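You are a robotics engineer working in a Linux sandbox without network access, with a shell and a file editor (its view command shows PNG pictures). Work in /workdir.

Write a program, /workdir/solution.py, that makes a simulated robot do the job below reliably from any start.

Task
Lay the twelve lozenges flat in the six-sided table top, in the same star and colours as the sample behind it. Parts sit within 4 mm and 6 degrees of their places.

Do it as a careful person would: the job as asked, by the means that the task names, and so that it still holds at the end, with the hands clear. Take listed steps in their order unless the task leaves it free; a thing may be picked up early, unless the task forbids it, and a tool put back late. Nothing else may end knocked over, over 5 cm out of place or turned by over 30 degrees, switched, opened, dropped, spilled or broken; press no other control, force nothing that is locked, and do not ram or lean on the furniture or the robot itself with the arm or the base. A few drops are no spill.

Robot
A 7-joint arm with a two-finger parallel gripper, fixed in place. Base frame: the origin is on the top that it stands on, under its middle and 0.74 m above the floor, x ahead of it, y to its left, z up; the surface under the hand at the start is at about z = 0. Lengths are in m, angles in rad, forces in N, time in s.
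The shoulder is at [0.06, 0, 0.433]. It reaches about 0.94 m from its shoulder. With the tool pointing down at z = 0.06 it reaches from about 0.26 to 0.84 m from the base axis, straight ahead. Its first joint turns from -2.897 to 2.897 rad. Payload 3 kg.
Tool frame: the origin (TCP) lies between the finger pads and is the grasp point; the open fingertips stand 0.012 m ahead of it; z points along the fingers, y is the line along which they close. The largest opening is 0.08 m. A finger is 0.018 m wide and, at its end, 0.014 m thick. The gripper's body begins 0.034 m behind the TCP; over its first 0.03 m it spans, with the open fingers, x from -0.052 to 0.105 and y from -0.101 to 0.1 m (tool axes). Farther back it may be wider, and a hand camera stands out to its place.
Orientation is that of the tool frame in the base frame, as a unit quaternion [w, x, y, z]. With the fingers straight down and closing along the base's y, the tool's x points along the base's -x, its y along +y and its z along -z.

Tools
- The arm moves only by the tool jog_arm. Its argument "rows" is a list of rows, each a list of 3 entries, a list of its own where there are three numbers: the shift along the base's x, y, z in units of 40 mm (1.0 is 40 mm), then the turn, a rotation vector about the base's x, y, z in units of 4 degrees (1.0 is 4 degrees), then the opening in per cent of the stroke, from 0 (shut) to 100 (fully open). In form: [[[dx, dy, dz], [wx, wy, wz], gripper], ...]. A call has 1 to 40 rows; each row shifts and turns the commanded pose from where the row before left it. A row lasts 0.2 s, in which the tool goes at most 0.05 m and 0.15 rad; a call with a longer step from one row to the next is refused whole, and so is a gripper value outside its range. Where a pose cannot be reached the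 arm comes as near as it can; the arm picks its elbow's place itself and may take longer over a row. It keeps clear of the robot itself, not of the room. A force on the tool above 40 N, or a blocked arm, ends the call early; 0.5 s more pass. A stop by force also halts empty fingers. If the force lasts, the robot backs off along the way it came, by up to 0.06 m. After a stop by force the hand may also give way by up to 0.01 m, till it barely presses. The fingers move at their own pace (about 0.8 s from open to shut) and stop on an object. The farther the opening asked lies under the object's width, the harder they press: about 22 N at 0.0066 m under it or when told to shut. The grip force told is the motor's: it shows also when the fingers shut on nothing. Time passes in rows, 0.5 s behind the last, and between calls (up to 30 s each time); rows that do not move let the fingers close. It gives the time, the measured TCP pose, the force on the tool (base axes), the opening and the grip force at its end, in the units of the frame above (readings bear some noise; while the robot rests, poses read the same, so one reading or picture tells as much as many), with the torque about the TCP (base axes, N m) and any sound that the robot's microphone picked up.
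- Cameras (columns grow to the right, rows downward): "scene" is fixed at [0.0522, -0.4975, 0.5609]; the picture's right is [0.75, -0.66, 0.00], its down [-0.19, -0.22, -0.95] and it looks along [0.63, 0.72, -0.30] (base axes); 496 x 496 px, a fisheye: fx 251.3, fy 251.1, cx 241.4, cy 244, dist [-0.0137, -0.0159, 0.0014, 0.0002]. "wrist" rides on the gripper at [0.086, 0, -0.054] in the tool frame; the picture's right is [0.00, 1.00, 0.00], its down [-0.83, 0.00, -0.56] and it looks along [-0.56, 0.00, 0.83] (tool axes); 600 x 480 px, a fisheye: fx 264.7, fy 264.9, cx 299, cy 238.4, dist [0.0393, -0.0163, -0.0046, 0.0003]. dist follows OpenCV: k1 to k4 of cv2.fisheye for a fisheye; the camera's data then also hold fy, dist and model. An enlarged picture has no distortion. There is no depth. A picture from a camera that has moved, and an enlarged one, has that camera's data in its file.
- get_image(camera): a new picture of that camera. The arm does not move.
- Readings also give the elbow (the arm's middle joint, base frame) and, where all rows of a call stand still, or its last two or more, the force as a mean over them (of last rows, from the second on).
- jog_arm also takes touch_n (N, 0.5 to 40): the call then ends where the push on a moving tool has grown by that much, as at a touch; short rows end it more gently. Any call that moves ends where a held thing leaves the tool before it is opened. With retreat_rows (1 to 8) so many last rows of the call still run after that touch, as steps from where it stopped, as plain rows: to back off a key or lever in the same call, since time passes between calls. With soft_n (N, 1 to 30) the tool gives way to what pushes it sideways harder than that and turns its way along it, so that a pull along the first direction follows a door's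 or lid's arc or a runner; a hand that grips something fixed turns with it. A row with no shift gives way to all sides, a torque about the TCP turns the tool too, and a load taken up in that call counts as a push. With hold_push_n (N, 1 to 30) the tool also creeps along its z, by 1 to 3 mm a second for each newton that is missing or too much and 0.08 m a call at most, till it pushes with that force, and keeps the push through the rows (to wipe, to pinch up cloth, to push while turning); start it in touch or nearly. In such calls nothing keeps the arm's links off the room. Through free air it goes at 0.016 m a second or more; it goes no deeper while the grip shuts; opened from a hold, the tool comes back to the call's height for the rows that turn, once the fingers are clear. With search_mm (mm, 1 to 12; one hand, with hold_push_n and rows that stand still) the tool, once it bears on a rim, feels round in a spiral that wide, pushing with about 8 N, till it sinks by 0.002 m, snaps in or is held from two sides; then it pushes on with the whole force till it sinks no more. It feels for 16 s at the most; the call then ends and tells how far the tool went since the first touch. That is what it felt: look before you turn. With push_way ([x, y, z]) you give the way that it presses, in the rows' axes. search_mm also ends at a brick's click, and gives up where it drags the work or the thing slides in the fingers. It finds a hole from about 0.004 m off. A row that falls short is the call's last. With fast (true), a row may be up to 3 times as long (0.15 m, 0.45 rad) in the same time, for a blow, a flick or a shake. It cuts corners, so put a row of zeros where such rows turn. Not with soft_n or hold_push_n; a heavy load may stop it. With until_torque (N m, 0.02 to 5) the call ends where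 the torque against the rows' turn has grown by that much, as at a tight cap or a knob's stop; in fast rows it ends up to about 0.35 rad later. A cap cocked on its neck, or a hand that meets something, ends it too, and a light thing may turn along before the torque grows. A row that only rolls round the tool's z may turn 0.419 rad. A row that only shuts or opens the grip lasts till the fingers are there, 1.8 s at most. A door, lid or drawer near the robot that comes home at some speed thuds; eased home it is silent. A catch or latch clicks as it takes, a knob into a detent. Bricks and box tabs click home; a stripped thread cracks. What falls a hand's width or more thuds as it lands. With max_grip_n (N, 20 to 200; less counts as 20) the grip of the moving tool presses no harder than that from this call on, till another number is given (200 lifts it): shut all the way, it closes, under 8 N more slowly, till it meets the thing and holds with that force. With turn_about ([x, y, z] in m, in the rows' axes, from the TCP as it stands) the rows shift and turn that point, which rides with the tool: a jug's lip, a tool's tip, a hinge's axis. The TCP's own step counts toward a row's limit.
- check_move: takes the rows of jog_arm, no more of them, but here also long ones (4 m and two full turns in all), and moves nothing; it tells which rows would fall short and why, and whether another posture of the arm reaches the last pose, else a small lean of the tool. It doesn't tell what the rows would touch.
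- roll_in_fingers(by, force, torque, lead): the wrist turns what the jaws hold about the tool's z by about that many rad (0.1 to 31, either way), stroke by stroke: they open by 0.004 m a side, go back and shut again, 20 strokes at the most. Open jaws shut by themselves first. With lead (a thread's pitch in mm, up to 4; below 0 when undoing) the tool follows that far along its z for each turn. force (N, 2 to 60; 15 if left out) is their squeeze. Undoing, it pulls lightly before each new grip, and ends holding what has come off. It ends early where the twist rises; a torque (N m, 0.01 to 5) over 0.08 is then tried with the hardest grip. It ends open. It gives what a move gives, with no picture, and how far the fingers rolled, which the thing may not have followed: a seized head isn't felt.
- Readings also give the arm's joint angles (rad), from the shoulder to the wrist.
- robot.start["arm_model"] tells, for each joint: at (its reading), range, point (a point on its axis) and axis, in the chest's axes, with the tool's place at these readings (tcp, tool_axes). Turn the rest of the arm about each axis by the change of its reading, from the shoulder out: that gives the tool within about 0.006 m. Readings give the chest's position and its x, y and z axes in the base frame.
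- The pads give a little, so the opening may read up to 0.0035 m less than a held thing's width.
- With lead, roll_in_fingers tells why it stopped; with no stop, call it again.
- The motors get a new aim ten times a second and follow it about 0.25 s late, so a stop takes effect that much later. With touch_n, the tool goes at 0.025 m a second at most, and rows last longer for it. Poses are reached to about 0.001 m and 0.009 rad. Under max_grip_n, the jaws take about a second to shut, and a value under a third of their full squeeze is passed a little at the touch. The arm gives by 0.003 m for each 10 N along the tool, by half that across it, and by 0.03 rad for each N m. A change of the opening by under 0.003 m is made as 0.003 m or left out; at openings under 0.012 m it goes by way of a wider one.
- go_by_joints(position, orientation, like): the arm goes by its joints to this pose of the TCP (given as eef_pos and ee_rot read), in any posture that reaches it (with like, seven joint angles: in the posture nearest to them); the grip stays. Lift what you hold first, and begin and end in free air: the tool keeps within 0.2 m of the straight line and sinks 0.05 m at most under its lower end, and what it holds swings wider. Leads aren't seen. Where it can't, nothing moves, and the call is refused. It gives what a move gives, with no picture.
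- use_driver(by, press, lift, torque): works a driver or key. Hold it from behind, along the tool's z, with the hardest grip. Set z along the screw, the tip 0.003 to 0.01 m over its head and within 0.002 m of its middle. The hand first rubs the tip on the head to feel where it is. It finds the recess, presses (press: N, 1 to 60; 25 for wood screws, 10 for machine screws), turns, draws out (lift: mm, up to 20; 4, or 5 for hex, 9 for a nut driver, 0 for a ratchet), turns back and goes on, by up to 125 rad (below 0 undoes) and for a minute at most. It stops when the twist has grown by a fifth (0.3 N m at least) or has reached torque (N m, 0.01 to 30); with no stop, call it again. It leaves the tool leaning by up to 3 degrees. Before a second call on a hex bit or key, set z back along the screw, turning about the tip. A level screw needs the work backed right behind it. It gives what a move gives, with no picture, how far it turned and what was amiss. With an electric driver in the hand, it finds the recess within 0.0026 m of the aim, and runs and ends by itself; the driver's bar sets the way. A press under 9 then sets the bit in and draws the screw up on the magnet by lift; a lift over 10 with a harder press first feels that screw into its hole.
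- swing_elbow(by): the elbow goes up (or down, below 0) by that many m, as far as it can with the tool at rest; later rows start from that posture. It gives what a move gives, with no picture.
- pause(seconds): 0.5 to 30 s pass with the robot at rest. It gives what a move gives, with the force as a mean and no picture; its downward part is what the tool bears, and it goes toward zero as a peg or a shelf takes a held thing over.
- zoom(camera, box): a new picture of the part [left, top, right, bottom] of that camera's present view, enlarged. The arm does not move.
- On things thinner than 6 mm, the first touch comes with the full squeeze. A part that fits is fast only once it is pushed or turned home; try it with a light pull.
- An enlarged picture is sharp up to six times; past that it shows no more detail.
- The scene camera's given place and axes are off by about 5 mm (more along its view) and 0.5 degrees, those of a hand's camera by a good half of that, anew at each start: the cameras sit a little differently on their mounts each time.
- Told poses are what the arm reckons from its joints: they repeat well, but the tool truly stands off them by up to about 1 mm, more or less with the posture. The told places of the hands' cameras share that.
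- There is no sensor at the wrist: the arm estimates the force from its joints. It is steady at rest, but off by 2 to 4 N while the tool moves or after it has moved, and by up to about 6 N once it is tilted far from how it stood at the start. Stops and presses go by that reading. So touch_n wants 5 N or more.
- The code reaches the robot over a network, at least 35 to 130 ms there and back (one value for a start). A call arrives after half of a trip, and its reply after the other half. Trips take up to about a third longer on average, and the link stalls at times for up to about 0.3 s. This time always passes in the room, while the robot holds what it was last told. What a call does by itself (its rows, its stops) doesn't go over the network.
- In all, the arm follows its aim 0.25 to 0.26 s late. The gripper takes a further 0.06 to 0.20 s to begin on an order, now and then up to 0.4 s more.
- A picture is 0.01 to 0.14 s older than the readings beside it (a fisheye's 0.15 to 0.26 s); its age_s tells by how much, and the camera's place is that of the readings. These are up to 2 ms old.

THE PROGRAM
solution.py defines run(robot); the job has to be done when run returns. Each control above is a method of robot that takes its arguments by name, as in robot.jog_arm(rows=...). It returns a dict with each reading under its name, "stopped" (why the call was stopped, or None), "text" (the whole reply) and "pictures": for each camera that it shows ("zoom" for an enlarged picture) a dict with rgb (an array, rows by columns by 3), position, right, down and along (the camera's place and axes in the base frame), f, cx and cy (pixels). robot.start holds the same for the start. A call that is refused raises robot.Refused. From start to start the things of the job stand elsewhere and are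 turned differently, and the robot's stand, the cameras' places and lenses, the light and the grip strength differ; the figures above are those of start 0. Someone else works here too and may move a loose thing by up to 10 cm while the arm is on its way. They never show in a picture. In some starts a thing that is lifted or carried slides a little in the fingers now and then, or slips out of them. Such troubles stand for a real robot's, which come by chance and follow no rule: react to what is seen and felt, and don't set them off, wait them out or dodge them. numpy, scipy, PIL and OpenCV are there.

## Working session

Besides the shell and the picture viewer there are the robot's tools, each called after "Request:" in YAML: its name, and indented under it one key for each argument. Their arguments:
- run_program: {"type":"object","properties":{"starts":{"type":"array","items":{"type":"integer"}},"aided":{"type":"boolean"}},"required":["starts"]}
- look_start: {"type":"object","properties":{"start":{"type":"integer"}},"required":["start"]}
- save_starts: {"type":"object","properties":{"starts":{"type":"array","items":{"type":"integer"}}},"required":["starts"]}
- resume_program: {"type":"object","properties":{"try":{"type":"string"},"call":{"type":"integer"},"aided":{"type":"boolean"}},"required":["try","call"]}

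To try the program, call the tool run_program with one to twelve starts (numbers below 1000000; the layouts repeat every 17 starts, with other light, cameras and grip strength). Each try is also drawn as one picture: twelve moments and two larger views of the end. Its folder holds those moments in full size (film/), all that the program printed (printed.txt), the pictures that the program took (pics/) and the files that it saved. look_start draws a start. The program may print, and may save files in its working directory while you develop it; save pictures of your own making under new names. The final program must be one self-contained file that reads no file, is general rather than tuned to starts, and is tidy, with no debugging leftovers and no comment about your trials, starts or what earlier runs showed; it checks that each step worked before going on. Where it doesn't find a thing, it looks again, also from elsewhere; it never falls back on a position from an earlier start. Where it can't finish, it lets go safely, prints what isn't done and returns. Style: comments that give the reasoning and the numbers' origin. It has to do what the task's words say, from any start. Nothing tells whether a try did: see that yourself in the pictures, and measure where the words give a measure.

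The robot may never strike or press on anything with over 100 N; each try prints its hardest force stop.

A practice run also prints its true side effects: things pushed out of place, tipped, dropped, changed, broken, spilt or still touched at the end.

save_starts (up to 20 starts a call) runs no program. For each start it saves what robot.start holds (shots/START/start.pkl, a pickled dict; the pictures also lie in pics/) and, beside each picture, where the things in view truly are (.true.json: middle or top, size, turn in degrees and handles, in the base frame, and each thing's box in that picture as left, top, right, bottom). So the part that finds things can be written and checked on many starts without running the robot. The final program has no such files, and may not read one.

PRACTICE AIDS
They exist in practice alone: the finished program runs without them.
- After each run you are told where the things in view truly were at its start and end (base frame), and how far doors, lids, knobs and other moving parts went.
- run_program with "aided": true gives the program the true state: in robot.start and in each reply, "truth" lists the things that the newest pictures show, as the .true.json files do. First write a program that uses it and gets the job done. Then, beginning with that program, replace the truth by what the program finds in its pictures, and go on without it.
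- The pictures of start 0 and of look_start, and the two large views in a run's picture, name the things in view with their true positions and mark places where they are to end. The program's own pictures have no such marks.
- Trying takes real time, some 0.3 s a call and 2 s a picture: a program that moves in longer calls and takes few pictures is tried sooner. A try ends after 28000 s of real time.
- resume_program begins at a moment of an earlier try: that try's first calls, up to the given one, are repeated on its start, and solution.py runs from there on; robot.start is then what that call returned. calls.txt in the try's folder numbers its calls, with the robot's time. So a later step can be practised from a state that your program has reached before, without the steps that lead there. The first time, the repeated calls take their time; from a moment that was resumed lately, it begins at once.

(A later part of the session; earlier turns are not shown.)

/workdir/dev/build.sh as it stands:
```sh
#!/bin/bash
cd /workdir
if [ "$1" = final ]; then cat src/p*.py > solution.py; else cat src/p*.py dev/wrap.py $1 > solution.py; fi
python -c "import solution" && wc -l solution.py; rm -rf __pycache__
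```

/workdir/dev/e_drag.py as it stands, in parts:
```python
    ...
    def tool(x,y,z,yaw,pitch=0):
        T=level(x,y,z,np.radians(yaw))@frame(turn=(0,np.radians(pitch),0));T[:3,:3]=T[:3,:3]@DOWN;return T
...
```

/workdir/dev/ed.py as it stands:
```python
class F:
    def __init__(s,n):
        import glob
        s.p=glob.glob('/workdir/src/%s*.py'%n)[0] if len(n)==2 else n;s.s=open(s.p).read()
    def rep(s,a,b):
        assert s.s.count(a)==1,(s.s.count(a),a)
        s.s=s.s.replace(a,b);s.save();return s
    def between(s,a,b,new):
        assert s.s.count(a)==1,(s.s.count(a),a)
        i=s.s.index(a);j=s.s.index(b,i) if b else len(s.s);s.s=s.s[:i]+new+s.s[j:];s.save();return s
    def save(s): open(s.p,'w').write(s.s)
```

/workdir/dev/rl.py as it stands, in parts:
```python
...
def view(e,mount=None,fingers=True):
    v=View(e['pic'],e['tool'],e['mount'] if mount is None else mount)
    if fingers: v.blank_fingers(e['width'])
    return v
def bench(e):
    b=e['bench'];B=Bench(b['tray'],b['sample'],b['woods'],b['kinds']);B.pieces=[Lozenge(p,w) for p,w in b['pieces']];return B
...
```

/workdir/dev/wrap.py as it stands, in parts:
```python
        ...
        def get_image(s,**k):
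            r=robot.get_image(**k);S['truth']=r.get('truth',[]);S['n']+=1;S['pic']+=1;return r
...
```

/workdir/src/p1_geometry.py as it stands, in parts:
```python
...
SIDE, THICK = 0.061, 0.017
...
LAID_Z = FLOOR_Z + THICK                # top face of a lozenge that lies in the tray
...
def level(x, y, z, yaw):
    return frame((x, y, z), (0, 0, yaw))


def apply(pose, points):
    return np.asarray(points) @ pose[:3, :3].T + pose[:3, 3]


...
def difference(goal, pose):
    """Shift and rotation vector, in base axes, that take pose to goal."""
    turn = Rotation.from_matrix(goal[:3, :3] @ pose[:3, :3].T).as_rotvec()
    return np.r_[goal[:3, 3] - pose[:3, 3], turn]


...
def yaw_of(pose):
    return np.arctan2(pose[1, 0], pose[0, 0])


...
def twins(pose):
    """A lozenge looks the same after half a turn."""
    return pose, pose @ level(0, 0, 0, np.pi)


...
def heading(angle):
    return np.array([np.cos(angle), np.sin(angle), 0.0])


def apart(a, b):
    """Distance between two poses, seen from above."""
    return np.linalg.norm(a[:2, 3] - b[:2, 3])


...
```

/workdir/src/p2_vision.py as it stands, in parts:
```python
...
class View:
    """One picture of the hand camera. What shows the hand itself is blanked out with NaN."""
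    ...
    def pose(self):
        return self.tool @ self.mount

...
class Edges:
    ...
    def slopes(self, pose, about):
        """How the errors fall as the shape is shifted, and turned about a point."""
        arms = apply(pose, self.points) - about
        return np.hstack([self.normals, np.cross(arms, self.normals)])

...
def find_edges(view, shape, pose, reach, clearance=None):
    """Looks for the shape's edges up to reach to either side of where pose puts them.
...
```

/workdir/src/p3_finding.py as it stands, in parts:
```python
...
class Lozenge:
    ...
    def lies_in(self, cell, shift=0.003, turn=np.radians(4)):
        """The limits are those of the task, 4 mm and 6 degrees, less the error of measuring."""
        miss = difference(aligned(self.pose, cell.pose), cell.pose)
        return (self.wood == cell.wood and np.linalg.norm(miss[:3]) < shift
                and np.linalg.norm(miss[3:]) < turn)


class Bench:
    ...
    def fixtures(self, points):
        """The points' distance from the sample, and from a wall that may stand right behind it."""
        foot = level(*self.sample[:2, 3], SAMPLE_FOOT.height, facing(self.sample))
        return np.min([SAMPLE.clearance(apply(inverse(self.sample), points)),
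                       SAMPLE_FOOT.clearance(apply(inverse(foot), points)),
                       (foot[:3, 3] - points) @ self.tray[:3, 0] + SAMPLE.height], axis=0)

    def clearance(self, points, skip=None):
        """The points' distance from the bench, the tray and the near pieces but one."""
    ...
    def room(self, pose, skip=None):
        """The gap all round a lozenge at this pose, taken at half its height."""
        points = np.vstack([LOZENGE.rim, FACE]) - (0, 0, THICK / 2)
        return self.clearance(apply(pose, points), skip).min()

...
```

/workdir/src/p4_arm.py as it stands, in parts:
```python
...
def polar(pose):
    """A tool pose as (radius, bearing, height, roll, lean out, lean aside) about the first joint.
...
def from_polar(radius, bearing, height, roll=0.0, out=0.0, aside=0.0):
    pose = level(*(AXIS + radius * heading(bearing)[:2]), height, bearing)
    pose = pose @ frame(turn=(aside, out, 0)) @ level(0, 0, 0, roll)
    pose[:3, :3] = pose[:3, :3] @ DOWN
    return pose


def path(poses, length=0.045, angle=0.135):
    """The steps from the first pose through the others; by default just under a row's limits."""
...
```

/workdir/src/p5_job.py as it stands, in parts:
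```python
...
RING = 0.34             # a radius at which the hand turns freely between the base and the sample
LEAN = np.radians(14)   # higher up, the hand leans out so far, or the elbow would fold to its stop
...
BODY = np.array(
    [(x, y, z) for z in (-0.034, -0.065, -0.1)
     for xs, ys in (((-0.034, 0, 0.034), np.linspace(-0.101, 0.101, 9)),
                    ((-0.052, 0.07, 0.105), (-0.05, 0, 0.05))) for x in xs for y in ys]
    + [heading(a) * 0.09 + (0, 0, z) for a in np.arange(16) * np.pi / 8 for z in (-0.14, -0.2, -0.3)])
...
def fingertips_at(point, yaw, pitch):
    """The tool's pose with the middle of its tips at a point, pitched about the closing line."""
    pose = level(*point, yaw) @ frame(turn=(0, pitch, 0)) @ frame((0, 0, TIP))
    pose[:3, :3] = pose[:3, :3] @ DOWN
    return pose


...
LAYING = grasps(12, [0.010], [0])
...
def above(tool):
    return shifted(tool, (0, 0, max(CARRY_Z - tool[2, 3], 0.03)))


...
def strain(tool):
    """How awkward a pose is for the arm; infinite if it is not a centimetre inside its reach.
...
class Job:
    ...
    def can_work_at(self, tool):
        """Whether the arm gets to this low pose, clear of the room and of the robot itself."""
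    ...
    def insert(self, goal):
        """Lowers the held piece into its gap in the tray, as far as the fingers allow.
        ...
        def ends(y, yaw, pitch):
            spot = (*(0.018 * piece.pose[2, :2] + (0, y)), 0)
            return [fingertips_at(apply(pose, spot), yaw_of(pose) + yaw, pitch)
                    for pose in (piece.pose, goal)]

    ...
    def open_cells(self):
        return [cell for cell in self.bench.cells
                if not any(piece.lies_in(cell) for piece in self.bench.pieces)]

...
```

```bash
cd /workdir/dev; cat > /tmp/v/e1.py <<'EOF'
import sys; sys.path.insert(0,'/workdir/dev')
from ed import F
f=F('p2')
f.rep('''        return [edges for view in views if (edges := find_edges(view, shape, pose, reach, clearance))]
''','''        found = (find_edges(view, shape, pose, reach, clearance) for view in views)
        return [edges for edges in found if edges]
''')
f.rep('''            by_camera = -edges.slopes(tray, view.pose[:3, 3]) @ np.kron(np.eye(2), view.tool[:3, :3])
''','''            tool_axes = np.kron(np.eye(2), view.tool[:3, :3])
            by_camera = -edges.slopes(tray, view.pose[:3, 3]) @ tool_axes
''')
f.rep('''            robust = weights / (1 + (errors - rows @ change) ** 2 / (spread ** 2 + 0.0006 ** 2)) ** 2
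''','''            robust = weights / (1 + ((errors - rows @ change) / np.hypot(spread, 0.0006)) ** 2) ** 2
''')
f=F('p3')
f.rep('''            self.pieces += [piece for piece in earlier if piece.is_flat and self.room(piece.pose) > -0.003
                            and apart(piece.pose, fallen.pose) < 0.08]
''','''            self.pieces += [piece for piece in earlier if apart(piece.pose, fallen.pose) < 0.08
                            and piece.is_flat and self.room(piece.pose) > -0.003]
''')
f.rep('''        pieces, cells = linear_sum_assignment(((tones[:, None] - self.woods[kinds]) ** 2).sum(axis=2))
''','''        misfit = ((tones[:, None] - self.woods[kinds]) ** 2).sum(axis=2)
        pieces, cells = linear_sum_assignment(misfit)
''')
f=F('p4')
f.rep('''        return View(self.robot.get_image(camera="wrist")["pictures"]["wrist"], self.pose, self.mount)
''','''        reply = self.robot.get_image(camera="wrist")
        return View(reply["pictures"]["wrist"], self.pose, self.mount)
''')
f=F('p5')
f.rep('''    + [heading(a) * 0.09 + (0, 0, z) for a in np.arange(16) * np.pi / 8 for z in (-0.14, -0.2, -0.3)])
''','''    + [heading(k * np.pi / 8) * 0.09 + (0, 0, z) for k in range(16) for z in (-0.14, -0.2, -0.3)])
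''')
f.rep('''    return np.array([(x, side * (opening / 2 + y), z) for side in (-1, 1) for x in (-0.009, 0, 0.009)
''','''    return np.array([(x, side * (opening / 2 + y), z)
                     for side in (-1, 1) for x in (-0.009, 0, 0.009)
''')
f.between('''    pitches = np.radians(np.arange(-most_pitch, most_pitch + 1, 6))
''','''

# Held by its top''','''    pitches = np.radians(np.arange(-most_pitch, most_pitch + 1, 6))
    choice = []
    for yaw, pitch, depth, shift in itertools.product(np.radians((30, -30)), pitches, depths, shifts):
        tips = shift * heading(yaw) - (0, 0, depth - 0.009 * abs(np.sin(pitch)))
        cost = 10 * abs(pitch) + 700 * (depths[0] - depth) + 150 * abs(shift)
        choice.append((fingertips_at(tips, yaw, pitch), cost))
    return choice
''')
f.rep('''    pitches = np.radians(np.arange(-most_pitch, most_pitch + 1, 6))
    choice = []
    for yaw, pitch, depth, shift in itertools.product(np.radians((30, -30)), pitches, depths, shifts):
''','''    yaws, pitches = np.radians((30, -30)), np.radians(np.arange(-most_pitch, most_pitch + 1, 6))
    choice = []
    for yaw, pitch, depth, shift in itertools.product(yaws, pitches, depths, shifts):
''')
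f.rep('''        if (min(self.bench.fixtures(apply(pose, BODY)).min() for pose in (tool, above(tool))) < 0.012
                or self.bench.clearance(apply(tool, BODY)).min() < 0.005):
            return False
''','''        body = np.array([apply(pose, BODY) for pose in (tool, above(tool))])
        if self.bench.fixtures(body).min() < 0.012 or self.bench.clearance(body[0]).min() < 0.005:
            return False
''')
f.rep('''        misses = [abs(difference(tool, failed)) for failed in self.failed if apart(tool, failed) < 0.015]
        return strain(tool) + 2 * sum(miss[3:].max() < 0.08 for miss in misses)
''','''        alike = sum(apart(tool, failed) < 0.015 and abs(difference(tool, failed)[3:]).max() < 0.08
                    for failed in self.failed)
        return strain(tool) + 2 * alike
''')
f.rep('''        radius, bearing, *_ = polar(self.bench.tray)
        views = []
''','''        radius, bearing, *_ = polar(self.bench.tray)
        radius = max(radius + 0.02, RING)
        views = []
''')
f.rep('''from_polar(max(radius + 0.02, RING), bearing, height, roll + turn, LEAN))''','''from_polar(radius, bearing, height, roll + turn, LEAN))''')
f.rep('''            return sum(map(self.effort, ends(*contact))) + 100 * abs(contact[0]) + 20 * abs(contact[2])
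''','''            y, _, pitch = contact
            return sum(map(self.effort, ends(*contact))) + 100 * abs(y) + 20 * abs(pitch)
''')
f.rep('''        near = [cell for cell in self.open_cells() if cell.wood == piece.wood
                and apart(piece.pose, cell.pose) < 0.05 and abs(piece.pose[:2, 0] @ cell.pose[:2, 1]) < 0.5]
''','''        near = [cell for cell in self.open_cells()
                if cell.wood == piece.wood and apart(piece.pose, cell.pose) < 0.05
                and abs(piece.pose[:2, 0] @ cell.pose[:2, 1]) < 0.5]
''')
f.rep('''                out = level(*(piece.pose[:2, 3] + 0.035 * uphill), LAID_Z + THICK, yaw_of(piece.pose))
''','''                x, y = piece.pose[:2, 3] + 0.035 * uphill
                out = level(x, y, LAID_Z + THICK, yaw_of(piece.pose))
''')
f.rep('''                for piece in self.bench.pieces for place in self.bench.cells if piece.lies_in(place)]
''','''                for piece, place in itertools.product(self.bench.pieces, self.bench.cells)
                if piece.lies_in(place)]
''')
f.rep('''            tools = sorted((twin @ grasp for grasp, _ in LAYING for twin in twins(pose)), key=tilt_of)
            if any(strain(tool) < np.inf and self.can_work_at(tool) for tool in tools):
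''','''            tools = [twin @ grasp for grasp, _ in LAYING for twin in twins(pose)]
            tools.sort(key=tilt_of)
            if any(strain(tool) < np.inf and self.can_work_at(tool) for tool in tools):
''')
EOF
python /tmp/v/e1.py; cd ..; for f in src/p*.py; do awk -v f=$f 'length($0)>100{print f":"NR": ("length($0)") "$0}' $f; done; dev/build.sh
```

```text
1532 solution.py
```

Request:
run_program:
  starts: [35,37,38,39,41,43]

```text
start 35: the program ran to its end; ended at 376 s after 325 calls; force stops 0; side effects: none; picture: runs/019_start35/film.png
truly, at the start (base frame, m): maple lozenge middle [0.242, 0.345, 0.009], turned -88.0 degrees; maple lozenge middle [0.35, -0.15, 0.009], turned -25.0 degrees; maple lozenge middle [0.589, 0.404, 0.009], turned -135.0 degrees; maple lozenge middle [0.244, -0.334, 0.009], turned -103.0 degrees; maple lozenge middle [0.468, 0.379, 0.009], turned -85.0 degrees; maple lozenge middle [0.35, -0.285, 0.009], turned -8.0 degrees; walnut lozenge middle [0.35, 0.35, 0.009], turned -25.0 degrees; cherry lozenge middle [0.456, -0.165, 0.009], turned -97.0 degrees; walnut lozenge middle [0.22, -0.186, 0.009], turned -95.0 degrees; cherry lozenge middle [0.359, 0.514, 0.009], turned -35.0 degrees; walnut lozenge middle [0.56, -0.193, 0.009], turned -68.0 degrees; cherry lozenge middle [0.114, 0.382, 0.009], turned -112.0 degrees; table top middle [0.355, 0.1, 0.01], turned -90.0 degrees; sample middle [0.648, 0.067, 0.144], turned -76.0 degrees
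truly, at the end (base frame, m): maple lozenge middle [0.273, 0.147, 0.017], turned -120.0 degrees; maple lozenge middle [0.354, 0.194, 0.017], turned 0.0 degrees; maple lozenge middle [0.434, 0.054, 0.017], turned -121.0 degrees; maple lozenge middle [0.273, 0.054, 0.017], turned -60.0 degrees; maple lozenge middle [0.435, 0.147, 0.017], turned -60.0 degrees; maple lozenge middle [0.353, 0.007, 0.017], turned 0.0 degrees; walnut lozenge middle [0.38, 0.054, 0.017], turned -60.0 degrees; cherry lozenge middle [0.327, 0.146, 0.017], turned -60.0 degrees; walnut lozenge middle [0.38, 0.147, 0.017], turned 60.0 degrees; cherry lozenge middle [0.408, 0.1, 0.017], turned -1.0 degrees; walnut lozenge middle [0.3, 0.1, 0.017], turned 0.0 degrees; cherry lozenge middle [0.327, 0.054, 0.017], turned -120.0 degrees; table top middle [0.354, 0.1, 0.01], turned -90.0 degrees; sample middle [0.648, 0.067, 0.144], turned -76.0 degrees
.0, 0.1, 0.0] sup [[1.0, 1.0]] tilt 0.2  
  lay cell 11 off 0.0 room 0.2 call 238
    held #58 w 52.2 change [-0.1, -0.1, -0.1] [-0.0, 0.2, -0.1] sup [[1.0, 1.0]] tilt 0.5  anchor [2.4, 0.1, -0.3, -3.1, 4.8, 0.7]
    held #59 w 52.2 change [0.2, -0.1, -0.3] [0.0, 0.3, -0.1] sup [[1.0, 1.0]] tilt 0.1  anchor [2.5, -0.1, -0.4, -3.7, 5.3, 0.9]
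      release miss [-0.7, -0.1, -0.3, 1.5, 0.6, -2.9] z 39.1
    recheck #60 [-0.5, -0.6, 0.1] yaw -0.4 sup [[1.0, 1.0]]  anchor [2.0, -0.0, -0.1, -2.9, 5.4, 0.1] j [0.52, 0.12, 2.81]
take wood 1 r 0.247 az -49 roll -15 lean 6 tips [0.0, 0.0, -9.1] call 252 t=276 checks 56
    recheck #61 [-0.2, 0.6, 0.0] yaw -0.7 sup [[1.0, 1.0]]   j [0.48, 0.07, 2.96]
    held #62 w 52.2 change [0.1, -0.9, -0.2] [0.0, -0.2, 0.1] sup [[1.0, 1.0]] tilt 0.2  
  lay cell 7 off 0.0 room 0.3 call 260
    held #63 w 52.2 change [-0.1, -0.1, -0.0] [-0.0, 0.1, 0.0] sup [[0.8, 0.95]] tilt 0.2  anchor [0.7, -0.1, -0.4, -2.6, -2.3, 0.6]
    held #64 w 52.2 change [0.3, 0.1, -0.1] [-0.0, -0.0, 0.0] sup [[1.0, 1.0]] tilt 0.2  anchor [0.7, 0.1, -0.3, -1.3, -2.3, -0.7]
      release miss [-0.2, -0.3, -0.3, -2.0, 0.3, -5.2] z 39.6
    recheck #65 [0.1, 0.9, 0.1] yaw -0.7 sup [[1.0, 1.0]]  anchor [0.5, -0.1, -0.1, -2.4, -2.7, 2.5] j [0.51, -0.21, 2.69]
take wood 2 r 0.596 az 60 roll -64 lean -0 tips [0.0, 0.0, -10.0] call 273 t=300 checks 60
    recheck #66 [-0.3, -1.9, 0.1] yaw -1.3 sup [[1.0, 1.0]]   j [0.8, -0.18, 1.94]
    held #67 w 52.2 change [1.1, -1.1, -0.1] [0.1, 0.5, -0.2] sup [[1.0, 1.0]] tilt 0.5  
  lay cell 6 off 0.0 room 0.9 call 281
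    held #68 w 52.2 change [0.4, 0.2, 0.2] [-0.1, -0.6, -0.0] sup [[1.0, 1.0]] tilt 0.8  anchor [1.9, 0.5, -0.4, -4.5, 1.9, -0.5]
    held #69 w 52.2 change [0.5, -0.2, -0.4] [0.0, 0.3, -0.0] sup [[1.0, 1.0]] tilt 0.3  anchor [1.7, 0.0, -0.4, -4.7, 1.8, -1.1]
      release miss [0.2, 0.3, -0.4, -1.9, -1.0, -1.7] z 38.8
    recheck #70 [0.6, 0.4, 0.1] yaw -1.2 sup [[1.0, 1.0]]  anchor [1.1, 0.4, -1.0, -5.6, 2.1, 0.3] j [0.52, -0.02, 2.72]
survey 0 pics 71-81 call 321 t=364 pieces 12 [6, 3, 3] kinds 000000212121 open 0 minsup 0.96 tray [353.9, 100.2] -0.14 mount [-5.6, -2.3, 7.9, -5.0, -4.7, -0.7] real 38
   cells 0:0.9/0.2 1:0.5/0.2 2:0.2/0.0 3:0.5/-0.1 4:1.2/-0.1 5:1.7/-0.4 6:0.4/-0.6 7:1.1/-0.5 8:1.1/0.0 9:1.8/-0.4 10:1.0/-0.7 11:0.9/-0.1
     swing [-0.02, 0.14, 0.33, 2.71, -0.09, 0.55, 0.06] [-0.02, 0.14, 0.33, 2.71, -0.09, 0.55, 0.06]
All twelve lozenges lie in their places.
end t=376 calls 325 pics 82

start 37: the program ran to its end; ended at 445 s after 366 calls; force stops 0; side effects: none; picture: runs/019_start37/film.png
truly, at the start (base frame, m): maple lozenge middle [0.156, 0.297, 0.009], turned -79.0 degrees; maple lozenge middle [0.35, -0.2, 0.009], turned -25.0 degrees; maple lozenge middle [0.507, 0.44, 0.009], turned -112.0 degrees; maple lozenge middle [0.159, -0.342, 0.009], turned -129.0 degrees; maple lozenge middle [0.462, 0.291, 0.009], turned -110.0 degrees; maple lozenge middle [0.334, -0.341, 0.009], turned -34.0 degrees; walnut lozenge middle [0.33, 0.302, 0.009], turned -14.0 degrees; cherry lozenge middle [0.46, -0.218, 0.009], turned -91.0 degrees; walnut lozenge middle [0.203, -0.2, 0.009], turned -88.0 degrees; cherry lozenge middle [0.385, 0.469, 0.009], turned 99.0 degrees; walnut lozenge middle [0.552, -0.209, 0.009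], turned -99.0 degrees; cherry lozenge middle [0.183, 0.446, 0.009], turned -130.0 degrees
truly, at the end (base frame, m): maple lozenge middle [0.434, 0.097, 0.017], turned 120.0 degrees; maple lozenge middle [0.354, 0.143, 0.017], turned 0.0 degrees; maple lozenge middle [0.273, 0.096, 0.017], turned -119.0 degrees; maple lozenge middle [0.273, 0.003, 0.017], turned -60.0 degrees; maple lozenge middle [0.354, -0.043, 0.017], turned -180.0 degrees; maple lozenge middle [0.435, 0.003, 0.017], turned 60.0 degrees; walnut lozenge middle [0.299, 0.05, 0.017], turned 0.0 degrees; cherry lozenge middle [0.408, 0.05, 0.017], turned 0.0 degrees; walnut lozenge middle [0.381, 0.097, 0.017], turned 60.0 degrees; cherry lozenge middle [0.327, 0.003, 0.017], turned 61.0 degrees; walnut lozenge middle [0.381, 0.003, 0.017], turned -60.0 degrees; cherry lozenge middle [0.327, 0.097, 0.017], turned 121.0 degrees; sample middle [0.635, 0.144, 0.144], turned -90.0 degrees; table top middle [0.354, 0.05, 0.01], turned -90.0 degrees
0.6] [0.0, 0.6, -0.2] sup [[1.0, 1.0]] tilt 0.5  
  lay cell 11 off 0.0 room 1.0 call 279
    held #70 w 52.2 change [0.2, -0.1, -0.1] [-0.0, 0.1, -0.1] sup [[1.0, 1.0]] tilt 0.2  anchor [0.6, -0.1, -0.1, -2.5, -2.1, -0.5]
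    held #71 w 52.2 change [0.1, 0.1, 0.2] [-0.0, -0.4, 0.0] sup [[1.0, 1.0]] tilt 0.3  anchor [0.4, -0.1, -0.4, -2.9, -3.0, -0.7]
      release miss [0.2, -0.1, -0.3, -1.1, 5.9, -2.3] z 39.0
    recheck #72 [0.8, -0.8, 0.0] yaw -0.8 sup [[1.0, 1.0]]  anchor [0.3, -0.2, -0.9, -1.4, -1.6, -0.9] j [0.51, 0.13, 2.82]
take wood 1 r 0.246 az -55 roll -63 lean 3 tips [0.0, 0.0, -9.1] call 293 t=342 checks 68
    recheck #73 [-0.3, -0.3, 0.0] yaw 0.1 sup [[1.0, 1.0]]   j [0.54, 0.42, 2.97]
    held #74 w 52.5 change [-1.0, -0.2, -0.1] [-0.0, -0.0, 0.1] sup [[0.8, 0.95]] tilt 0.0  
  lay cell 7 off 0.0 room 0.3 call 301
     swing [-1.41, 0.54, 0.42, 2.97, 0.42, -0.3, 0.62] [-1.41, 0.54, 0.42, 2.97, 0.42, -0.3, 0.62]
    held #75 w 52.5 change [-0.1, 0.0, -0.1] [-0.1, 0.4, 0.2] sup [[1.0, 1.0]] tilt 0.3  anchor [0.3, -0.7, -0.2, 0.7, -1.5, 1.1]
    held #76 w 52.5 change [0.5, -0.1, -0.1] [0.0, -0.3, 0.1] sup [[1.0, 1.0]] tilt 0.6  anchor [0.6, -0.8, -0.4, 2.6, -1.9, -1.6]
      release miss [0.8, 0.1, 0.1, 1.2, -1.0, 1.4] z 40.1
    recheck #77 [0.7, 0.3, 0.1] yaw 1.5 sup [[1.0, 1.0]]  anchor [0.5, -0.4, -0.3, 2.6, -1.7, -0.4] j [0.48, -0.05, 2.74]
take wood 2 r 0.456 az -29 roll -33 lean -0 tips [0.0, 0.0, -10.0] call 315 t=369 checks 72
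    recheck #78 [-0.1, -0.1, 0.1] yaw 0.2 sup [[1.0, 1.0]]   j [0.6, -0.09, 2.43]
    held #79 w 52.2 change [-0.4, -0.2, -0.3] [0.1, 0.6, -0.2] sup [[1.0, 1.0]] tilt 0.6  
  lay cell 6 off 0.0 room 0.6 call 323
    held #80 w 52.2 change [0.1, -0.1, 0.1] [-0.0, 0.0, -0.1] sup [[1.0, 1.0]] tilt 0.1  anchor [0.6, -0.6, -0.4, 0.4, -2.8, 0.4]
    held #81 w 52.2 change [0.8, 0.0, -0.3] [0.0, -0.3, -0.1] sup [[1.0, 1.0]] tilt 0.3  anchor [0.6, -0.8, -0.4, -0.5, -2.5, 0.5]
      release miss [0.3, -0.2, 0.3, -0.3, 7.0, 1.8] z 39.7
    recheck #82 [1.0, 0.3, 0.0] yaw -0.0 sup [[0.6, 0.9]]  anchor [0.7, -0.8, -0.3, 2.2, -3.6, -0.2] j [0.52, 0.0, 2.74]
survey 0 pics 83-93 call 363 t=434 pieces 12 [6, 3, 3] kinds 000000212121 open 0 minsup 0.94 tray [353.3, 49.3] -0.01 mount [0.7, 1.2, -0.4, -3.1, 2.2, -2.2] real 38
   cells 0:0.9/0.2 1:0.6/-0.0 2:0.6/0.6 3:0.0/0.2 4:0.7/-0.0 5:0.6/0.0 6:1.0/-0.2 7:0.8/0.3 8:1.5/-0.1 9:1.6/0.6 10:1.3/-0.1 11:0.8/-0.3
All twelve lozenges lie in their places.
end t=445 calls 366 pics 94

start 38: the program ran to its end; ended at 481 s after 384 calls; force stops 0; side effects: none; picture: runs/019_start38/film.png
truly, at the start (base frame, m): maple lozenge middle [0.223, 0.296, 0.009], turned -74.0 degrees; maple lozenge middle [0.35, -0.2, 0.009], turned -25.0 degrees; maple lozenge middle [0.587, 0.367, 0.009], turned -112.0 degrees; maple lozenge middle [0.131, -0.326, 0.009], turned -98.0 degrees; maple lozenge middle [0.472, 0.296, 0.009], turned -81.0 degrees; maple lozenge middle [0.284, -0.331, 0.009], turned -17.0 degrees; walnut lozenge middle [0.344, 0.317, 0.009], turned -9.0 degrees; cherry lozenge middle [0.483, -0.188, 0.009], turned -91.0 degrees; walnut lozenge middle [0.225, -0.188, 0.009], turned -63.0 degrees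; cherry lozenge middle [0.381, 0.48, 0.009], turned -44.0 degrees; walnut lozenge middle [0.427, -0.387, 0.009], turned -62.0 degrees; cherry lozenge middle [0.245, 0.46, 0.009], turned -90.0 degrees; table top middle [0.355, 0.05, 0.01], turned -90.0 degrees
truly, at the end (base frame, m): maple lozenge middle [0.436, 0.003, 0.017], turned -119.0 degrees; maple lozenge middle [0.355, 0.143, 0.017], turned 0.0 degrees; maple lozenge middle [0.274, 0.096, 0.017], turned -120.0 degrees; maple lozenge middle [0.274, 0.003, 0.017], turned -60.0 degrees; maple lozenge middle [0.435, 0.097, 0.017], turned -60.0 degrees; maple lozenge middle [0.355, -0.044, 0.017], turned 0.0 degrees; walnut lozenge middle [0.382, 0.003, 0.017], turned -60.0 degrees; cherry lozenge middle [0.409, 0.05, 0.017], turned -180.0 degrees; walnut lozenge middle [0.381, 0.096, 0.017], turned 60.0 degrees; cherry lozenge middle [0.328, 0.096, 0.017], turned -60.0 degrees; walnut lozenge middle [0.3, 0.049, 0.017], turned 0.0 degrees; cherry lozenge middle [0.328, 0.003, 0.017], turned -120.0 degrees; sample middle [0.627, -0.011, 0.144], turned -88.0 degrees; table top middle [0.355, 0.05, 0.01], turned -90.0 degrees
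 #72 [-0.4, -0.7, 0.0] yaw -0.1 sup [[1.0, 1.0]]   j [0.56, -0.02, 2.53]
    held #73 w 52.4 change [-0.5, -0.3, -0.0] [0.0, 0.0, -0.0] sup [[1.0, 1.0]] tilt 0.2  
  lay cell 11 off 0.0 room 0.5 call 297
    held #74 w 52.4 change [-0.1, -0.1, -0.1] [0.0, 0.2, -0.0] sup [[1.0, 1.0]] tilt 0.1  anchor [-0.3, 0.1, -0.1, 0.3, 0.9, 0.3]
    held #75 w 52.4 change [0.2, 0.2, 0.2] [-0.0, -0.6, 0.1] sup [[1.0, 1.0]] tilt 0.5  anchor [-0.0, 0.0, -0.2, -0.2, 1.4, 0.5]
      release miss [0.7, 0.4, -0.3, -1.0, 3.1, -0.4] z 39.0
    recheck #76 [0.1, -0.5, 0.0] yaw -1.4 sup [[0.8, 0.95]]  anchor [-0.1, 0.2, -0.0, -1.2, 0.7, 1.1] j [0.51, 0.11, 2.82]
take wood 1 r 0.251 az -49 roll -44 lean 4 tips [0.0, 0.0, -9.1] call 311 t=378 checks 70
    recheck #77 [-0.2, 0.2, 0.0] yaw 0.3 sup [[1.0, 1.0]]   j [0.5, 0.27, 2.96]
    held #78 w 52.4 change [-0.6, -0.4, -0.6] [-0.0, -0.2, 0.0] sup [[0.8, 0.95]] tilt 0.2  
  lay cell 7 off 0.0 room 0.5 call 319
    held #79 w 52.4 change [-0.2, 0.1, -0.1] [-0.1, 0.3, 0.2] sup [[1.0, 1.0]] tilt 0.3  anchor [-0.2, 0.2, 0.0, -1.8, 0.7, -1.0]
    held #80 w 52.4 change [0.4, -0.0, -0.0] [0.0, -0.3, 0.1] sup [[1.0, 1.0]] tilt 0.3  anchor [-0.4, 0.2, -0.2, -1.3, 1.0, 0.6]
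      release miss [-0.4, -0.1, 0.1, -0.2, -1.0, 4.3] z 40.1
    recheck #81 [0.3, 0.6, 0.0] yaw 1.1 sup [[1.0, 1.0]]  anchor [-0.1, -0.2, -0.1, -2.5, -0.5, -0.3] j [0.48, -0.05, 2.74]
take wood 2 r 0.464 az -24 roll 82 lean -0 tips [0.0, 0.0, -10.0] call 333 t=403 checks 75
    recheck #82 [-0.0, 1.7, 0.1] yaw 1.5 sup [[1.0, 1.0]]   j [0.61, 0.13, 2.4]
    held #83 w 52.4 change [0.3, -0.0, 0.2] [-0.1, 0.4, 0.2] sup [[1.0, 1.0]] tilt 0.5  
  lay cell 6 off 0.0 room 0.6 call 341
    held #84 w 52.4 change [0.2, -0.1, -0.2] [-0.0, 0.2, 0.2] sup [[1.0, 1.0]] tilt 0.4  anchor [0.5, -0.2, -0.1, -0.1, 1.5, -2.2]
    held #85 w 52.4 change [0.4, -0.2, -0.1] [-0.1, 0.0, 0.1] sup [[1.0, 1.0]] tilt 0.3  anchor [0.4, -0.3, -0.1, -0.3, 1.4, -0.5]
      release miss [0.2, 0.5, 0.1, -4.6, -0.2, 1.0] z 39.2
    recheck #86 [0.6, 0.3, 0.1] yaw 0.8 sup [[1.0, 1.0]]  anchor [0.2, 0.0, -0.2, 0.2, 1.8, -0.2] j [0.52, 0.07, 2.73]
survey 0 pics 87-97 call 381 t=469 pieces 12 [6, 3, 3] kinds 000000212121 open 0 minsup 0.93 tray [354.7, 49.8] 0.17 mount [1.9, -2.4, -0.2, 0.4, 3.1, -2.5] real 38
   cells 0:0.8/0.4 1:0.5/0.2 2:0.4/0.3 3:0.2/0.3 4:0.5/-0.0 5:0.8/0.8 6:0.7/0.3 7:0.9/0.2 8:1.0/0.1 9:1.5/-0.0 10:1.4/0.2 11:1.2/-0.2
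All twelve lozenges lie in their places.
end t=481 calls 384 pics 98

start 39: the program ran to its end; ended at 742 s after 489 calls; force stops 0; side effects: none; picture: runs/019_start39/film.png
truly, at the start (base frame, m): maple lozenge middle [0.214, 0.195, 0.009], turned -49.0 degrees; maple lozenge middle [0.35, -0.281, 0.009], turned 7.0 degrees; maple lozenge middle [0.524, 0.356, 0.009], turned -101.0 degrees; maple lozenge middle [0.138, -0.424, 0.009], turned -122.0 degrees; maple lozenge middle [0.492, 0.213, 0.009], turned -93.0 degrees; maple lozenge middle [0.338, -0.454, 0.009], turned -9.0 degrees; walnut lozenge middle [0.38, 0.204, 0.009], turned -28.0 degrees; cherry lozenge middle [0.454, -0.312, 0.009], turned -93.0 degrees; walnut lozenge middle [0.214, -0.286, 0.009], turned -102.0 degrees; cherry lozenge middle [0.385, 0.352, 0.009], turned -41.0 degrees; walnut lozenge middle [0.569, -0.389, 0.009], turned -85.0 degrees; cherry lozenge middle [0.172, 0.355, 0.009], turned -97.0 degrees
truly, at the end (base frame, m): maple lozenge middle [0.435, -0.096, 0.017], turned -120.0 degrees; maple lozenge middle [0.354, -0.143, 0.017], turned 0.0 degrees; maple lozenge middle [0.273, -0.003, 0.017], turned -120.0 degrees; maple lozenge middle [0.273, -0.097, 0.017], turned -60.0 degrees; maple lozenge middle [0.436, -0.003, 0.017], turned -60.0 degrees; maple lozenge middle [0.354, 0.044, 0.017], turned 0.0 degrees; walnut lozenge middle [0.381, -0.097, 0.016], turned -60.0 degrees; cherry lozenge middle [0.326, -0.003, 0.017], turned -60.0 degrees; walnut lozenge middle [0.3, -0.049, 0.017], turned 0.0 degrees; cherry lozenge middle [0.408, -0.049, 0.017], turned -179.0 degrees; walnut lozenge middle [0.382, -0.003, 0.017], turned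 -120.0 degrees; cherry lozenge middle [0.328, -0.096, 0.017], turned -120.0 degrees; table top middle [0.354, -0.05, 0.01], turned -90.0 degrees; sample middle [0.665, -0.101, 0.144], turned -97.0 degrees
, -0.0, -0.0] sup [[0.8, 0.95]] tilt 0.3  anchor [-0.3, -0.1, 1.0, -2.7, 2.1, -3.2]
    held #81 w 52.0 change [-0.1, -0.1, 0.2] [-0.0, -0.2, -0.0] sup [[1.0, 1.0]] tilt 0.5  anchor [-0.4, 0.2, 1.0, -3.2, 2.2, -3.3]
      release miss [0.2, -0.2, 0.1, 1.6, 0.8, -1.7] z 38.0
    recheck #82 [0.7, -1.0, 0.1] yaw -0.1 sup [[1.0, 1.0]]  anchor [-0.4, 0.1, 1.2, -2.6, 2.0, -2.0] j [0.51, 0.06, 2.79]
take wood 2 r 0.479 az 47 roll 62 lean -0 tips [0.0, 0.0, -10.0] call 343 t=424 checks 78
    recheck #83 [0.9, 0.3, -0.1] yaw -0.2 sup [[1.0, 1.0]]   j [0.63, 0.15, 2.35]
    held #84 w 52.0 change [-1.5, -0.6, 0.3] [-0.0, 0.2, 0.1] sup [[1.0, 1.0]] tilt 0.3  
  lay cell 6 off 0.0 room 0.4 call 351
    held #85 w 52.0 change [0.2, -0.1, -0.1] [-0.1, -0.0, -0.1] sup [[1.0, 1.0]] tilt 0.2  anchor [0.1, 0.1, 1.2, -3.6, 0.8, -3.3]
    held #86 w 52.0 change [0.3, -0.1, -0.0] [-0.1, -0.1, 0.0] sup [[1.0, 1.0]] tilt 0.2  anchor [0.4, 0.4, 1.2, -4.2, -0.5, -2.2]
      release miss [-0.3, -0.2, -0.4, -3.4, -1.7, 1.1] z 37.5
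    recheck #87 [-0.4, 0.1, 0.1] yaw 1.1 sup [[0.8, 0.95]]  anchor [0.1, -0.1, 1.2, -3.2, 0.1, -3.2] j [0.51, 0.06, 2.75]
survey 0 pics 88-98 call 391 t=494 pieces 11 [6, 2, 3] kinds 000000212121 open 1 minsup 0.91 tray [354.5, -49.6] -0.13 mount [2.6, -1.5, -0.7, -5.7, 1.6, -1.0] real 63
   cells 0:0.5/-0.2 1:0.6/0.3 2:0.1/-0.3 3:0.3/0.0 4:0.5/-0.2 5:0.7/0.4 6:0.7/1.2 7:1.6/-0.1 8:1.4/0.3 9:1.9/0.0 10:0.6/0.1
survey 1 pics 99-109 call 421 t=566 pieces 11 [6, 2, 3] kinds 000000212121 open 1 minsup 0.92 tray [354.3, -49.4] 0.16 mount [2.3, -1.8, 0.5, -5.6, 1.7, -6.3] real 61
   cells 0:0.5/-0.1 1:0.6/0.3 2:0.1/-0.2 3:0.3/0.0 4:0.4/-0.2 5:0.7/0.4 6:0.7/1.1 7:1.6/-0.3 8:1.4/0.3 9:1.8/-0.1 10:1.1/-0.6
     swing [-0.64, 0.15, 0.44, 2.71, -0.13, 0.55, 0.09] [-0.64, 0.15, 0.44, 2.71, -0.13, 0.55, 0.09]
survey 2 pics 110-121 call 454 t=644 pieces 11 [6, 2, 3] kinds 000000212121 open 1 minsup 0.89 tray [354.5, -49.4] -0.04 mount [2.2, -1.5, -1.1, -5.9, 2.7, -2.8] real 68
   cells 0:0.4/-0.1 1:0.6/0.2 2:0.2/-0.1 3:0.3/0.0 4:0.5/-0.1 5:0.8/0.5 6:0.8/1.0 7:1.8/-0.0 8:1.4/0.3 9:1.8/0.1 10:1.3/-0.2
survey 3 pics 122-133 call 486 t=720 pieces 12 [6, 3, 3] kinds 000000212121 open 0 minsup 0.91 tray [354.8, -49.5] 0.16 mount [2.1, -1.8, -1.2, -5.7, 2.4, -5.1] real 49
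   cells 0:0.5/0.0 1:0.5/0.2 2:0.2/-0.1 3:0.3/0.0 4:0.4/-0.3 5:0.6/0.3 6:0.6/1.0 7:1.8/-0.5 8:1.3/0.5 9:1.7/-0.2 10:0.8/-0.3 11:0.6/0.1
All twelve lozenges lie in their places.
end t=742 calls 489 pics 134

start 41: the program ran to its end; ended at 461 s after 358 calls; force stops 0; side effects: none; picture: runs/019_start41/film.png
truly, at the start (base frame, m): maple lozenge middle [0.23, 0.239, 0.009], turned -61.0 degrees; maple lozenge middle [0.35, -0.25, 0.009], turned -25.0 degrees; maple lozenge middle [0.522, 0.415, 0.009], turned -144.0 degrees; maple lozenge middle [0.172, -0.397, 0.009], turned -77.0 degrees; maple lozenge middle [0.46, 0.251, 0.009], turned -115.0 degrees; maple lozenge middle [0.326, -0.409, 0.009], turned 26.0 degrees; walnut lozenge middle [0.35, 0.25, 0.009], turned -25.0 degrees; cherry lozenge middle [0.462, -0.236, 0.009], turned -95.0 degrees; walnut lozenge middle [0.202, -0.241, 0.009], turned -78.0 degrees; cherry lozenge middle [0.369, 0.433, 0.009], turned -20.0 degrees; walnut lozenge middle [0.551, -0.249, 0.009], turned -84.0 degrees; cherry lozenge middle [0.145, 0.396, 0.009], turned -135.0 degrees; sample middle [0.644, 0.061, 0.144], turned -91.0 degrees; table top middle [0.355, 0.0, 0.01], turned -90.0 degrees
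truly, at the end (base frame, m): maple lozenge middle [0.434, -0.047, 0.017], turned -120.0 degrees; maple lozenge middle [0.274, 0.047, 0.017], turned 60.0 degrees; maple lozenge middle [0.274, -0.047, 0.017], turned 120.0 degrees; maple lozenge middle [0.354, 0.094, 0.017], turned 0.0 degrees; maple lozenge middle [0.354, -0.093, 0.017], turned -180.0 degrees; maple lozenge middle [0.435, 0.047, 0.017], turned 120.0 degrees; walnut lozenge middle [0.38, 0.047, 0.017], turned -120.0 degrees; cherry lozenge middle [0.327, 0.047, 0.017], turned -60.0 degrees; walnut lozenge middle [0.301, 0.0, 0.017], turned 0.0 degrees; cherry lozenge middle [0.408, 0.0, 0.017], turned -1.0 degrees; walnut lozenge middle [0.38, -0.046, 0.017], turned -60.0 degrees; cherry lozenge middle [0.327, -0.047, 0.017], turned 60.0 degrees; sample middle [0.644, 0.061, 0.144], turned -91.0 degrees; table top middle [0.354, 0.0, 0.01], turned -90.0 degrees
 0.3, 2.2] [-0.1, 0.3, 0.1] sup [[1.0, 1.0]] tilt 0.4  
  lay cell 7 off 0.0 room 0.5 call 259
    held #63 w 52.2 change [0.3, -0.2, 0.1] [-0.0, -0.5, -0.1] sup [[1.0, 1.0]] tilt 0.5  anchor [1.0, -0.5, 0.7, 2.5, -0.4, 0.5]
    held #64 w 52.2 change [0.2, -0.0, 0.0] [-0.0, -0.1, -0.0] sup [[0.8, 0.95]] tilt 0.1  anchor [1.1, -0.6, 1.0, 2.0, 0.4, 1.2]
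      release miss [-0.2, -0.0, -0.1, 2.4, -3.2, 7.4] z 37.8
    recheck #65 [0.0, 0.0, 0.0] yaw 0.0 sup [[0.0, 0.75]]  anchor [1.2, -0.4, 0.9, 1.6, 1.5, -1.0] j [0.52, -0.22, 2.79]
Looking again: a lozenge is not where it was expected.
     swing [-0.29, 0.26, 0.38, 2.69, -0.24, 0.47, 0.17] [-0.29, 0.26, 0.38, 2.69, -0.24, 0.47, 0.17]
survey 0 pics 66-76 call 301 t=371 pieces 12 [6, 3, 3] kinds 000000212121 open 1 minsup 0.91 tray [354.4, -0.0] -0.04 mount [-6.7, 0.4, 6.5, -0.9, -6.8, 3.8] real 40
   cells 0:0.8/0.2 1:0.6/0.3 2:0.7/-0.1 3:0.6/-0.2 4:0.9/0.2 5:1.5/0.0 7:1.1/-0.6 8:1.0/-0.5 9:1.7/-0.1 10:1.1/0.3 11:0.8/-0.1
take wood 2 r 0.532 az 54 roll -45 lean -0 tips [0.0, 0.0, -10.0] call 303 t=371 checks 62
     swing [-0.73, 0.15, 0.68, 2.74, -0.21, 0.54, 0.15] [-0.73, 0.15, 0.68, 2.74, -0.21, 0.54, 0.15]
    recheck #77 [0.6, -0.4, 0.1] yaw -0.6 sup [[1.0, 1.0]]   j [0.77, 0.44, 2.13]
    held #78 w 52.2 change [0.1, -0.2, 0.1] [0.1, 1.2, -0.3] sup [[1.0, 1.0]] tilt 1.0  
  lay cell 6 off 0.0 room 1.2 call 312
     swing [0.42, 0.77, 0.43, 2.13, -0.83, 0.41, 1.36] [0.68, 0.71, 0.21, 2.17, -0.48, 0.3, 1.13]
    held #79 w 52.2 change [0.3, 0.2, 0.2] [-0.1, -0.6, -0.1] sup [[1.0, 1.0]] tilt 0.5  anchor [0.1, -0.0, -0.1, -0.1, -0.8, 0.3]
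    held #80 w 52.2 change [0.7, -0.2, -0.5] [0.0, 0.3, -0.1] sup [[1.0, 1.0]] tilt 0.4  anchor [-0.0, -0.1, 0.1, -1.7, -0.4, 0.9]
      release miss [-0.4, 0.5, -0.2, -0.5, 0.2, -1.6] z 39.0
    recheck #81 [1.0, 0.5, 0.1] yaw -0.9 sup [[0.6, 0.9]]  anchor [0.0, 0.0, 0.0, -2.5, -0.8, 0.5] j [0.54, -0.17, 2.66]
     swing [-0.59, 0.28, 0.51, 2.69, -0.34, 0.48, 0.24] [-0.59, 0.28, 0.51, 2.69, -0.34, 0.48, 0.24]
survey 0 pics 82-92 call 354 t=449 pieces 12 [6, 3, 3] kinds 000000212121 open 0 minsup 0.91 tray [354.4, 0.0] 0.04 mount [-6.7, 0.1, 7.4, -2.1, -6.7, 3.8] real 38
   cells 0:0.5/-0.0 1:0.6/0.3 2:0.7/-0.1 3:0.6/-0.1 4:0.8/0.2 5:1.6/-0.0 6:0.6/0.1 7:1.0/-0.6 8:0.6/-0.5 9:1.7/-0.1 10:1.1/0.3 11:0.8/-0.1
     swing [-1.05, 0.26, 0.96, 2.7, -0.42, 0.59, 0.3] [-0.86, 0.2, 0.79, 2.7, -0.29, 0.56, 0.21]
All twelve lozenges lie in their places.
end t=461 calls 358 pics 93

start 43: the program ran to its end; ended at 421 s after 341 calls; force stops 0; side effects: none; picture: runs/019_start43/film.png
truly, at the start (base frame, m): maple lozenge middle [0.213, 0.195, 0.009], turned -39.0 degrees; maple lozenge middle [0.344, -0.287, 0.009], turned -97.0 degrees; maple lozenge middle [0.494, 0.365, 0.009], turned -119.0 degrees; maple lozenge middle [0.125, -0.431, 0.009], turned -93.0 degrees; maple lozenge middle [0.49, 0.201, 0.009], turned -93.0 degrees; maple lozenge middle [0.3, -0.445, 0.009], turned -26.0 degrees; walnut lozenge middle [0.375, 0.182, 0.009], turned -28.0 degrees; cherry lozenge middle [0.496, -0.26, 0.009], turned 175.0 degrees; walnut lozenge middle [0.129, -0.219, 0.009], turned -93.0 degrees; cherry lozenge middle [0.365, 0.381, 0.009], turned 5.0 degrees; walnut lozenge middle [0.457, -0.405, 0.009], turned -51.0 degrees; cherry lozenge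 middle [0.199, 0.346, 0.009], turned -134.0 degrees; carpenter pencil middle [0.74, 0.457, 0.004], turned -90.0 degrees; sample middle [0.678, -0.123, 0.144], turned -90.0 degrees
truly, at the end (base frame, m): maple lozenge middle [0.434, -0.097, 0.017], turned 60.0 degrees; maple lozenge middle [0.354, 0.043, 0.017], turned 0.0 degrees; maple lozenge middle [0.354, -0.143, 0.017], turned -180.0 degrees; maple lozenge middle [0.273, -0.097, 0.017], turned -60.0 degrees; maple lozenge middle [0.435, -0.003, 0.017], turned -60.0 degrees; maple lozenge middle [0.273, -0.003, 0.017], turned 60.0 degrees; walnut lozenge middle [0.381, -0.003, 0.017], turned -121.0 degrees; cherry lozenge middle [0.327, -0.097, 0.017], turned -119.0 degrees; walnut lozenge middle [0.38, -0.096, 0.017], turned -60.0 degrees; cherry lozenge middle [0.408, -0.05, 0.017], turned 0.0 degrees; walnut lozenge middle [0.3, -0.05, 0.017], turned 0.0 degrees; cherry lozenge middle [0.327, -0.004, 0.017], turned 120.0 degrees; table top middle [0.354, -0.05, 0.01], turned -90.0 degrees; sample middle [0.678, -0.123, 0.144], turned -90.0 degrees
0.0, 0.5, 0.0] sup [[1.0, 1.0]] tilt 0.7  
  lay cell 7 off 0.0 room 0.8 call 253
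    held #60 w 52.1 change [-0.1, 0.1, 0.0] [-0.0, 0.0, -0.0] sup [[0.8, 0.95]] tilt 0.1  anchor [0.9, -1.0, 0.5, 2.9, -0.9, 0.4]
    held #61 w 52.1 change [0.1, 0.0, -0.2] [0.0, 0.1, -0.0] sup [[1.0, 1.0]] tilt 0.3  anchor [0.8, -1.0, 0.3, 2.8, 0.2, -1.7]
      release miss [-0.0, -0.4, -0.2, -2.7, 5.1, -2.1] z 38.6
    recheck #62 [0.0, 0.5, 0.1] yaw -1.4 sup [[0.8, 0.95]]  anchor [0.8, -0.9, 0.5, 3.3, -1.2, -1.3] j [0.56, 0.32, 2.68]
take wood 1 r 0.231 az -73 roll 10 lean 12 tips [0.0, 0.0, -8.1] call 268 t=317 checks 62
     swing [-0.09, 0.56, 0.32, 2.68, 1.22, -0.19, 0.54] [-0.08, 0.54, 0.28, 2.73, 1.01, -0.19, 0.74]
    recheck #63 [0.5, 0.9, 0.0] yaw -0.5 sup [[1.0, 1.0]]   j [0.44, -0.02, 2.94]
    held #64 w 52.1 change [-1.7, -0.1, 0.3] [0.1, 0.5, -0.2] sup [[1.0, 1.0]] tilt 0.3  
  lay cell 11 off 0.0 room 0.4 call 277
    held #65 w 52.1 change [0.3, -0.0, 0.1] [-0.0, -0.6, -0.0] sup [[1.0, 1.0]] tilt 0.1  anchor [0.7, -1.0, -0.0, -0.6, 2.2, -0.9]
    held #66 w 52.1 change [-0.0, -0.0, 0.0] [-0.0, 0.0, -0.0] sup [[1.0, 1.0]] tilt 0.1  anchor [1.0, -0.9, 0.2, -1.1, 1.3, -0.9]
      release miss [-0.8, 0.0, -0.2, 2.3, 1.0, 5.2] z 40.0
    recheck #67 [-0.7, -0.9, 0.1] yaw -0.2 sup [[1.0, 1.0]]  anchor [1.1, -0.9, -0.1, -0.7, 2.0, -0.6] j [0.48, -0.03, 2.68]
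take wood 2 r 0.487 az 51 roll -16 lean -0 tips [0.0, 0.0, -10.0] call 290 t=342 checks 66
    recheck #68 [-0.5, -0.6, 0.0] yaw 0.0 sup [[1.0, 1.0]]   j [0.63, -0.08, 2.34]
    held #69 w 52.1 change [-0.2, -0.1, 1.2] [-0.1, -0.1, 0.0] sup [[1.0, 1.0]] tilt 0.2  
  lay cell 6 off 0.0 room 0.9 call 298
    held #70 w 52.1 change [-0.2, -0.2, -0.3] [0.0, 0.6, -0.1] sup [[1.0, 1.0]] tilt 0.3  anchor [1.3, -0.6, 0.2, -1.6, -0.6, -0.3]
    held #71 w 52.1 change [0.6, 0.3, -0.1] [-0.0, -0.4, -0.0] sup [[1.0, 1.0]] tilt 0.5  anchor [1.5, -0.5, 0.3, -0.2, -1.2, -1.4]
      release miss [-0.1, -0.0, -0.6, 0.8, -2.5, -4.9] z 38.0
    recheck #72 [0.1, -0.1, 0.1] yaw -0.5 sup [[1.0, 1.0]]  anchor [1.4, -0.7, 0.3, -1.8, -0.7, 0.2] j [0.51, -0.02, 2.75]
survey 0 pics 73-83 call 338 t=409 pieces 12 [6, 3, 3] kinds 000000212121 open 0 minsup 0.97 tray [353.7, -49.6] -0.03 mount [-0.2, 1.4, -4.1, -1.0, -2.1, 3.3] real 39
   cells 0:1.0/-0.2 1:0.9/0.3 2:0.4/-0.2 3:0.5/-0.2 4:1.0/0.1 5:2.0/0.3 6:0.3/0.0 7:1.1/-0.5 8:1.5/-0.4 9:1.5/0.0 10:1.4/0.1 11:1.1/0.2
All twelve lozenges lie in their places.
end t=420 calls 341 pics 84
```

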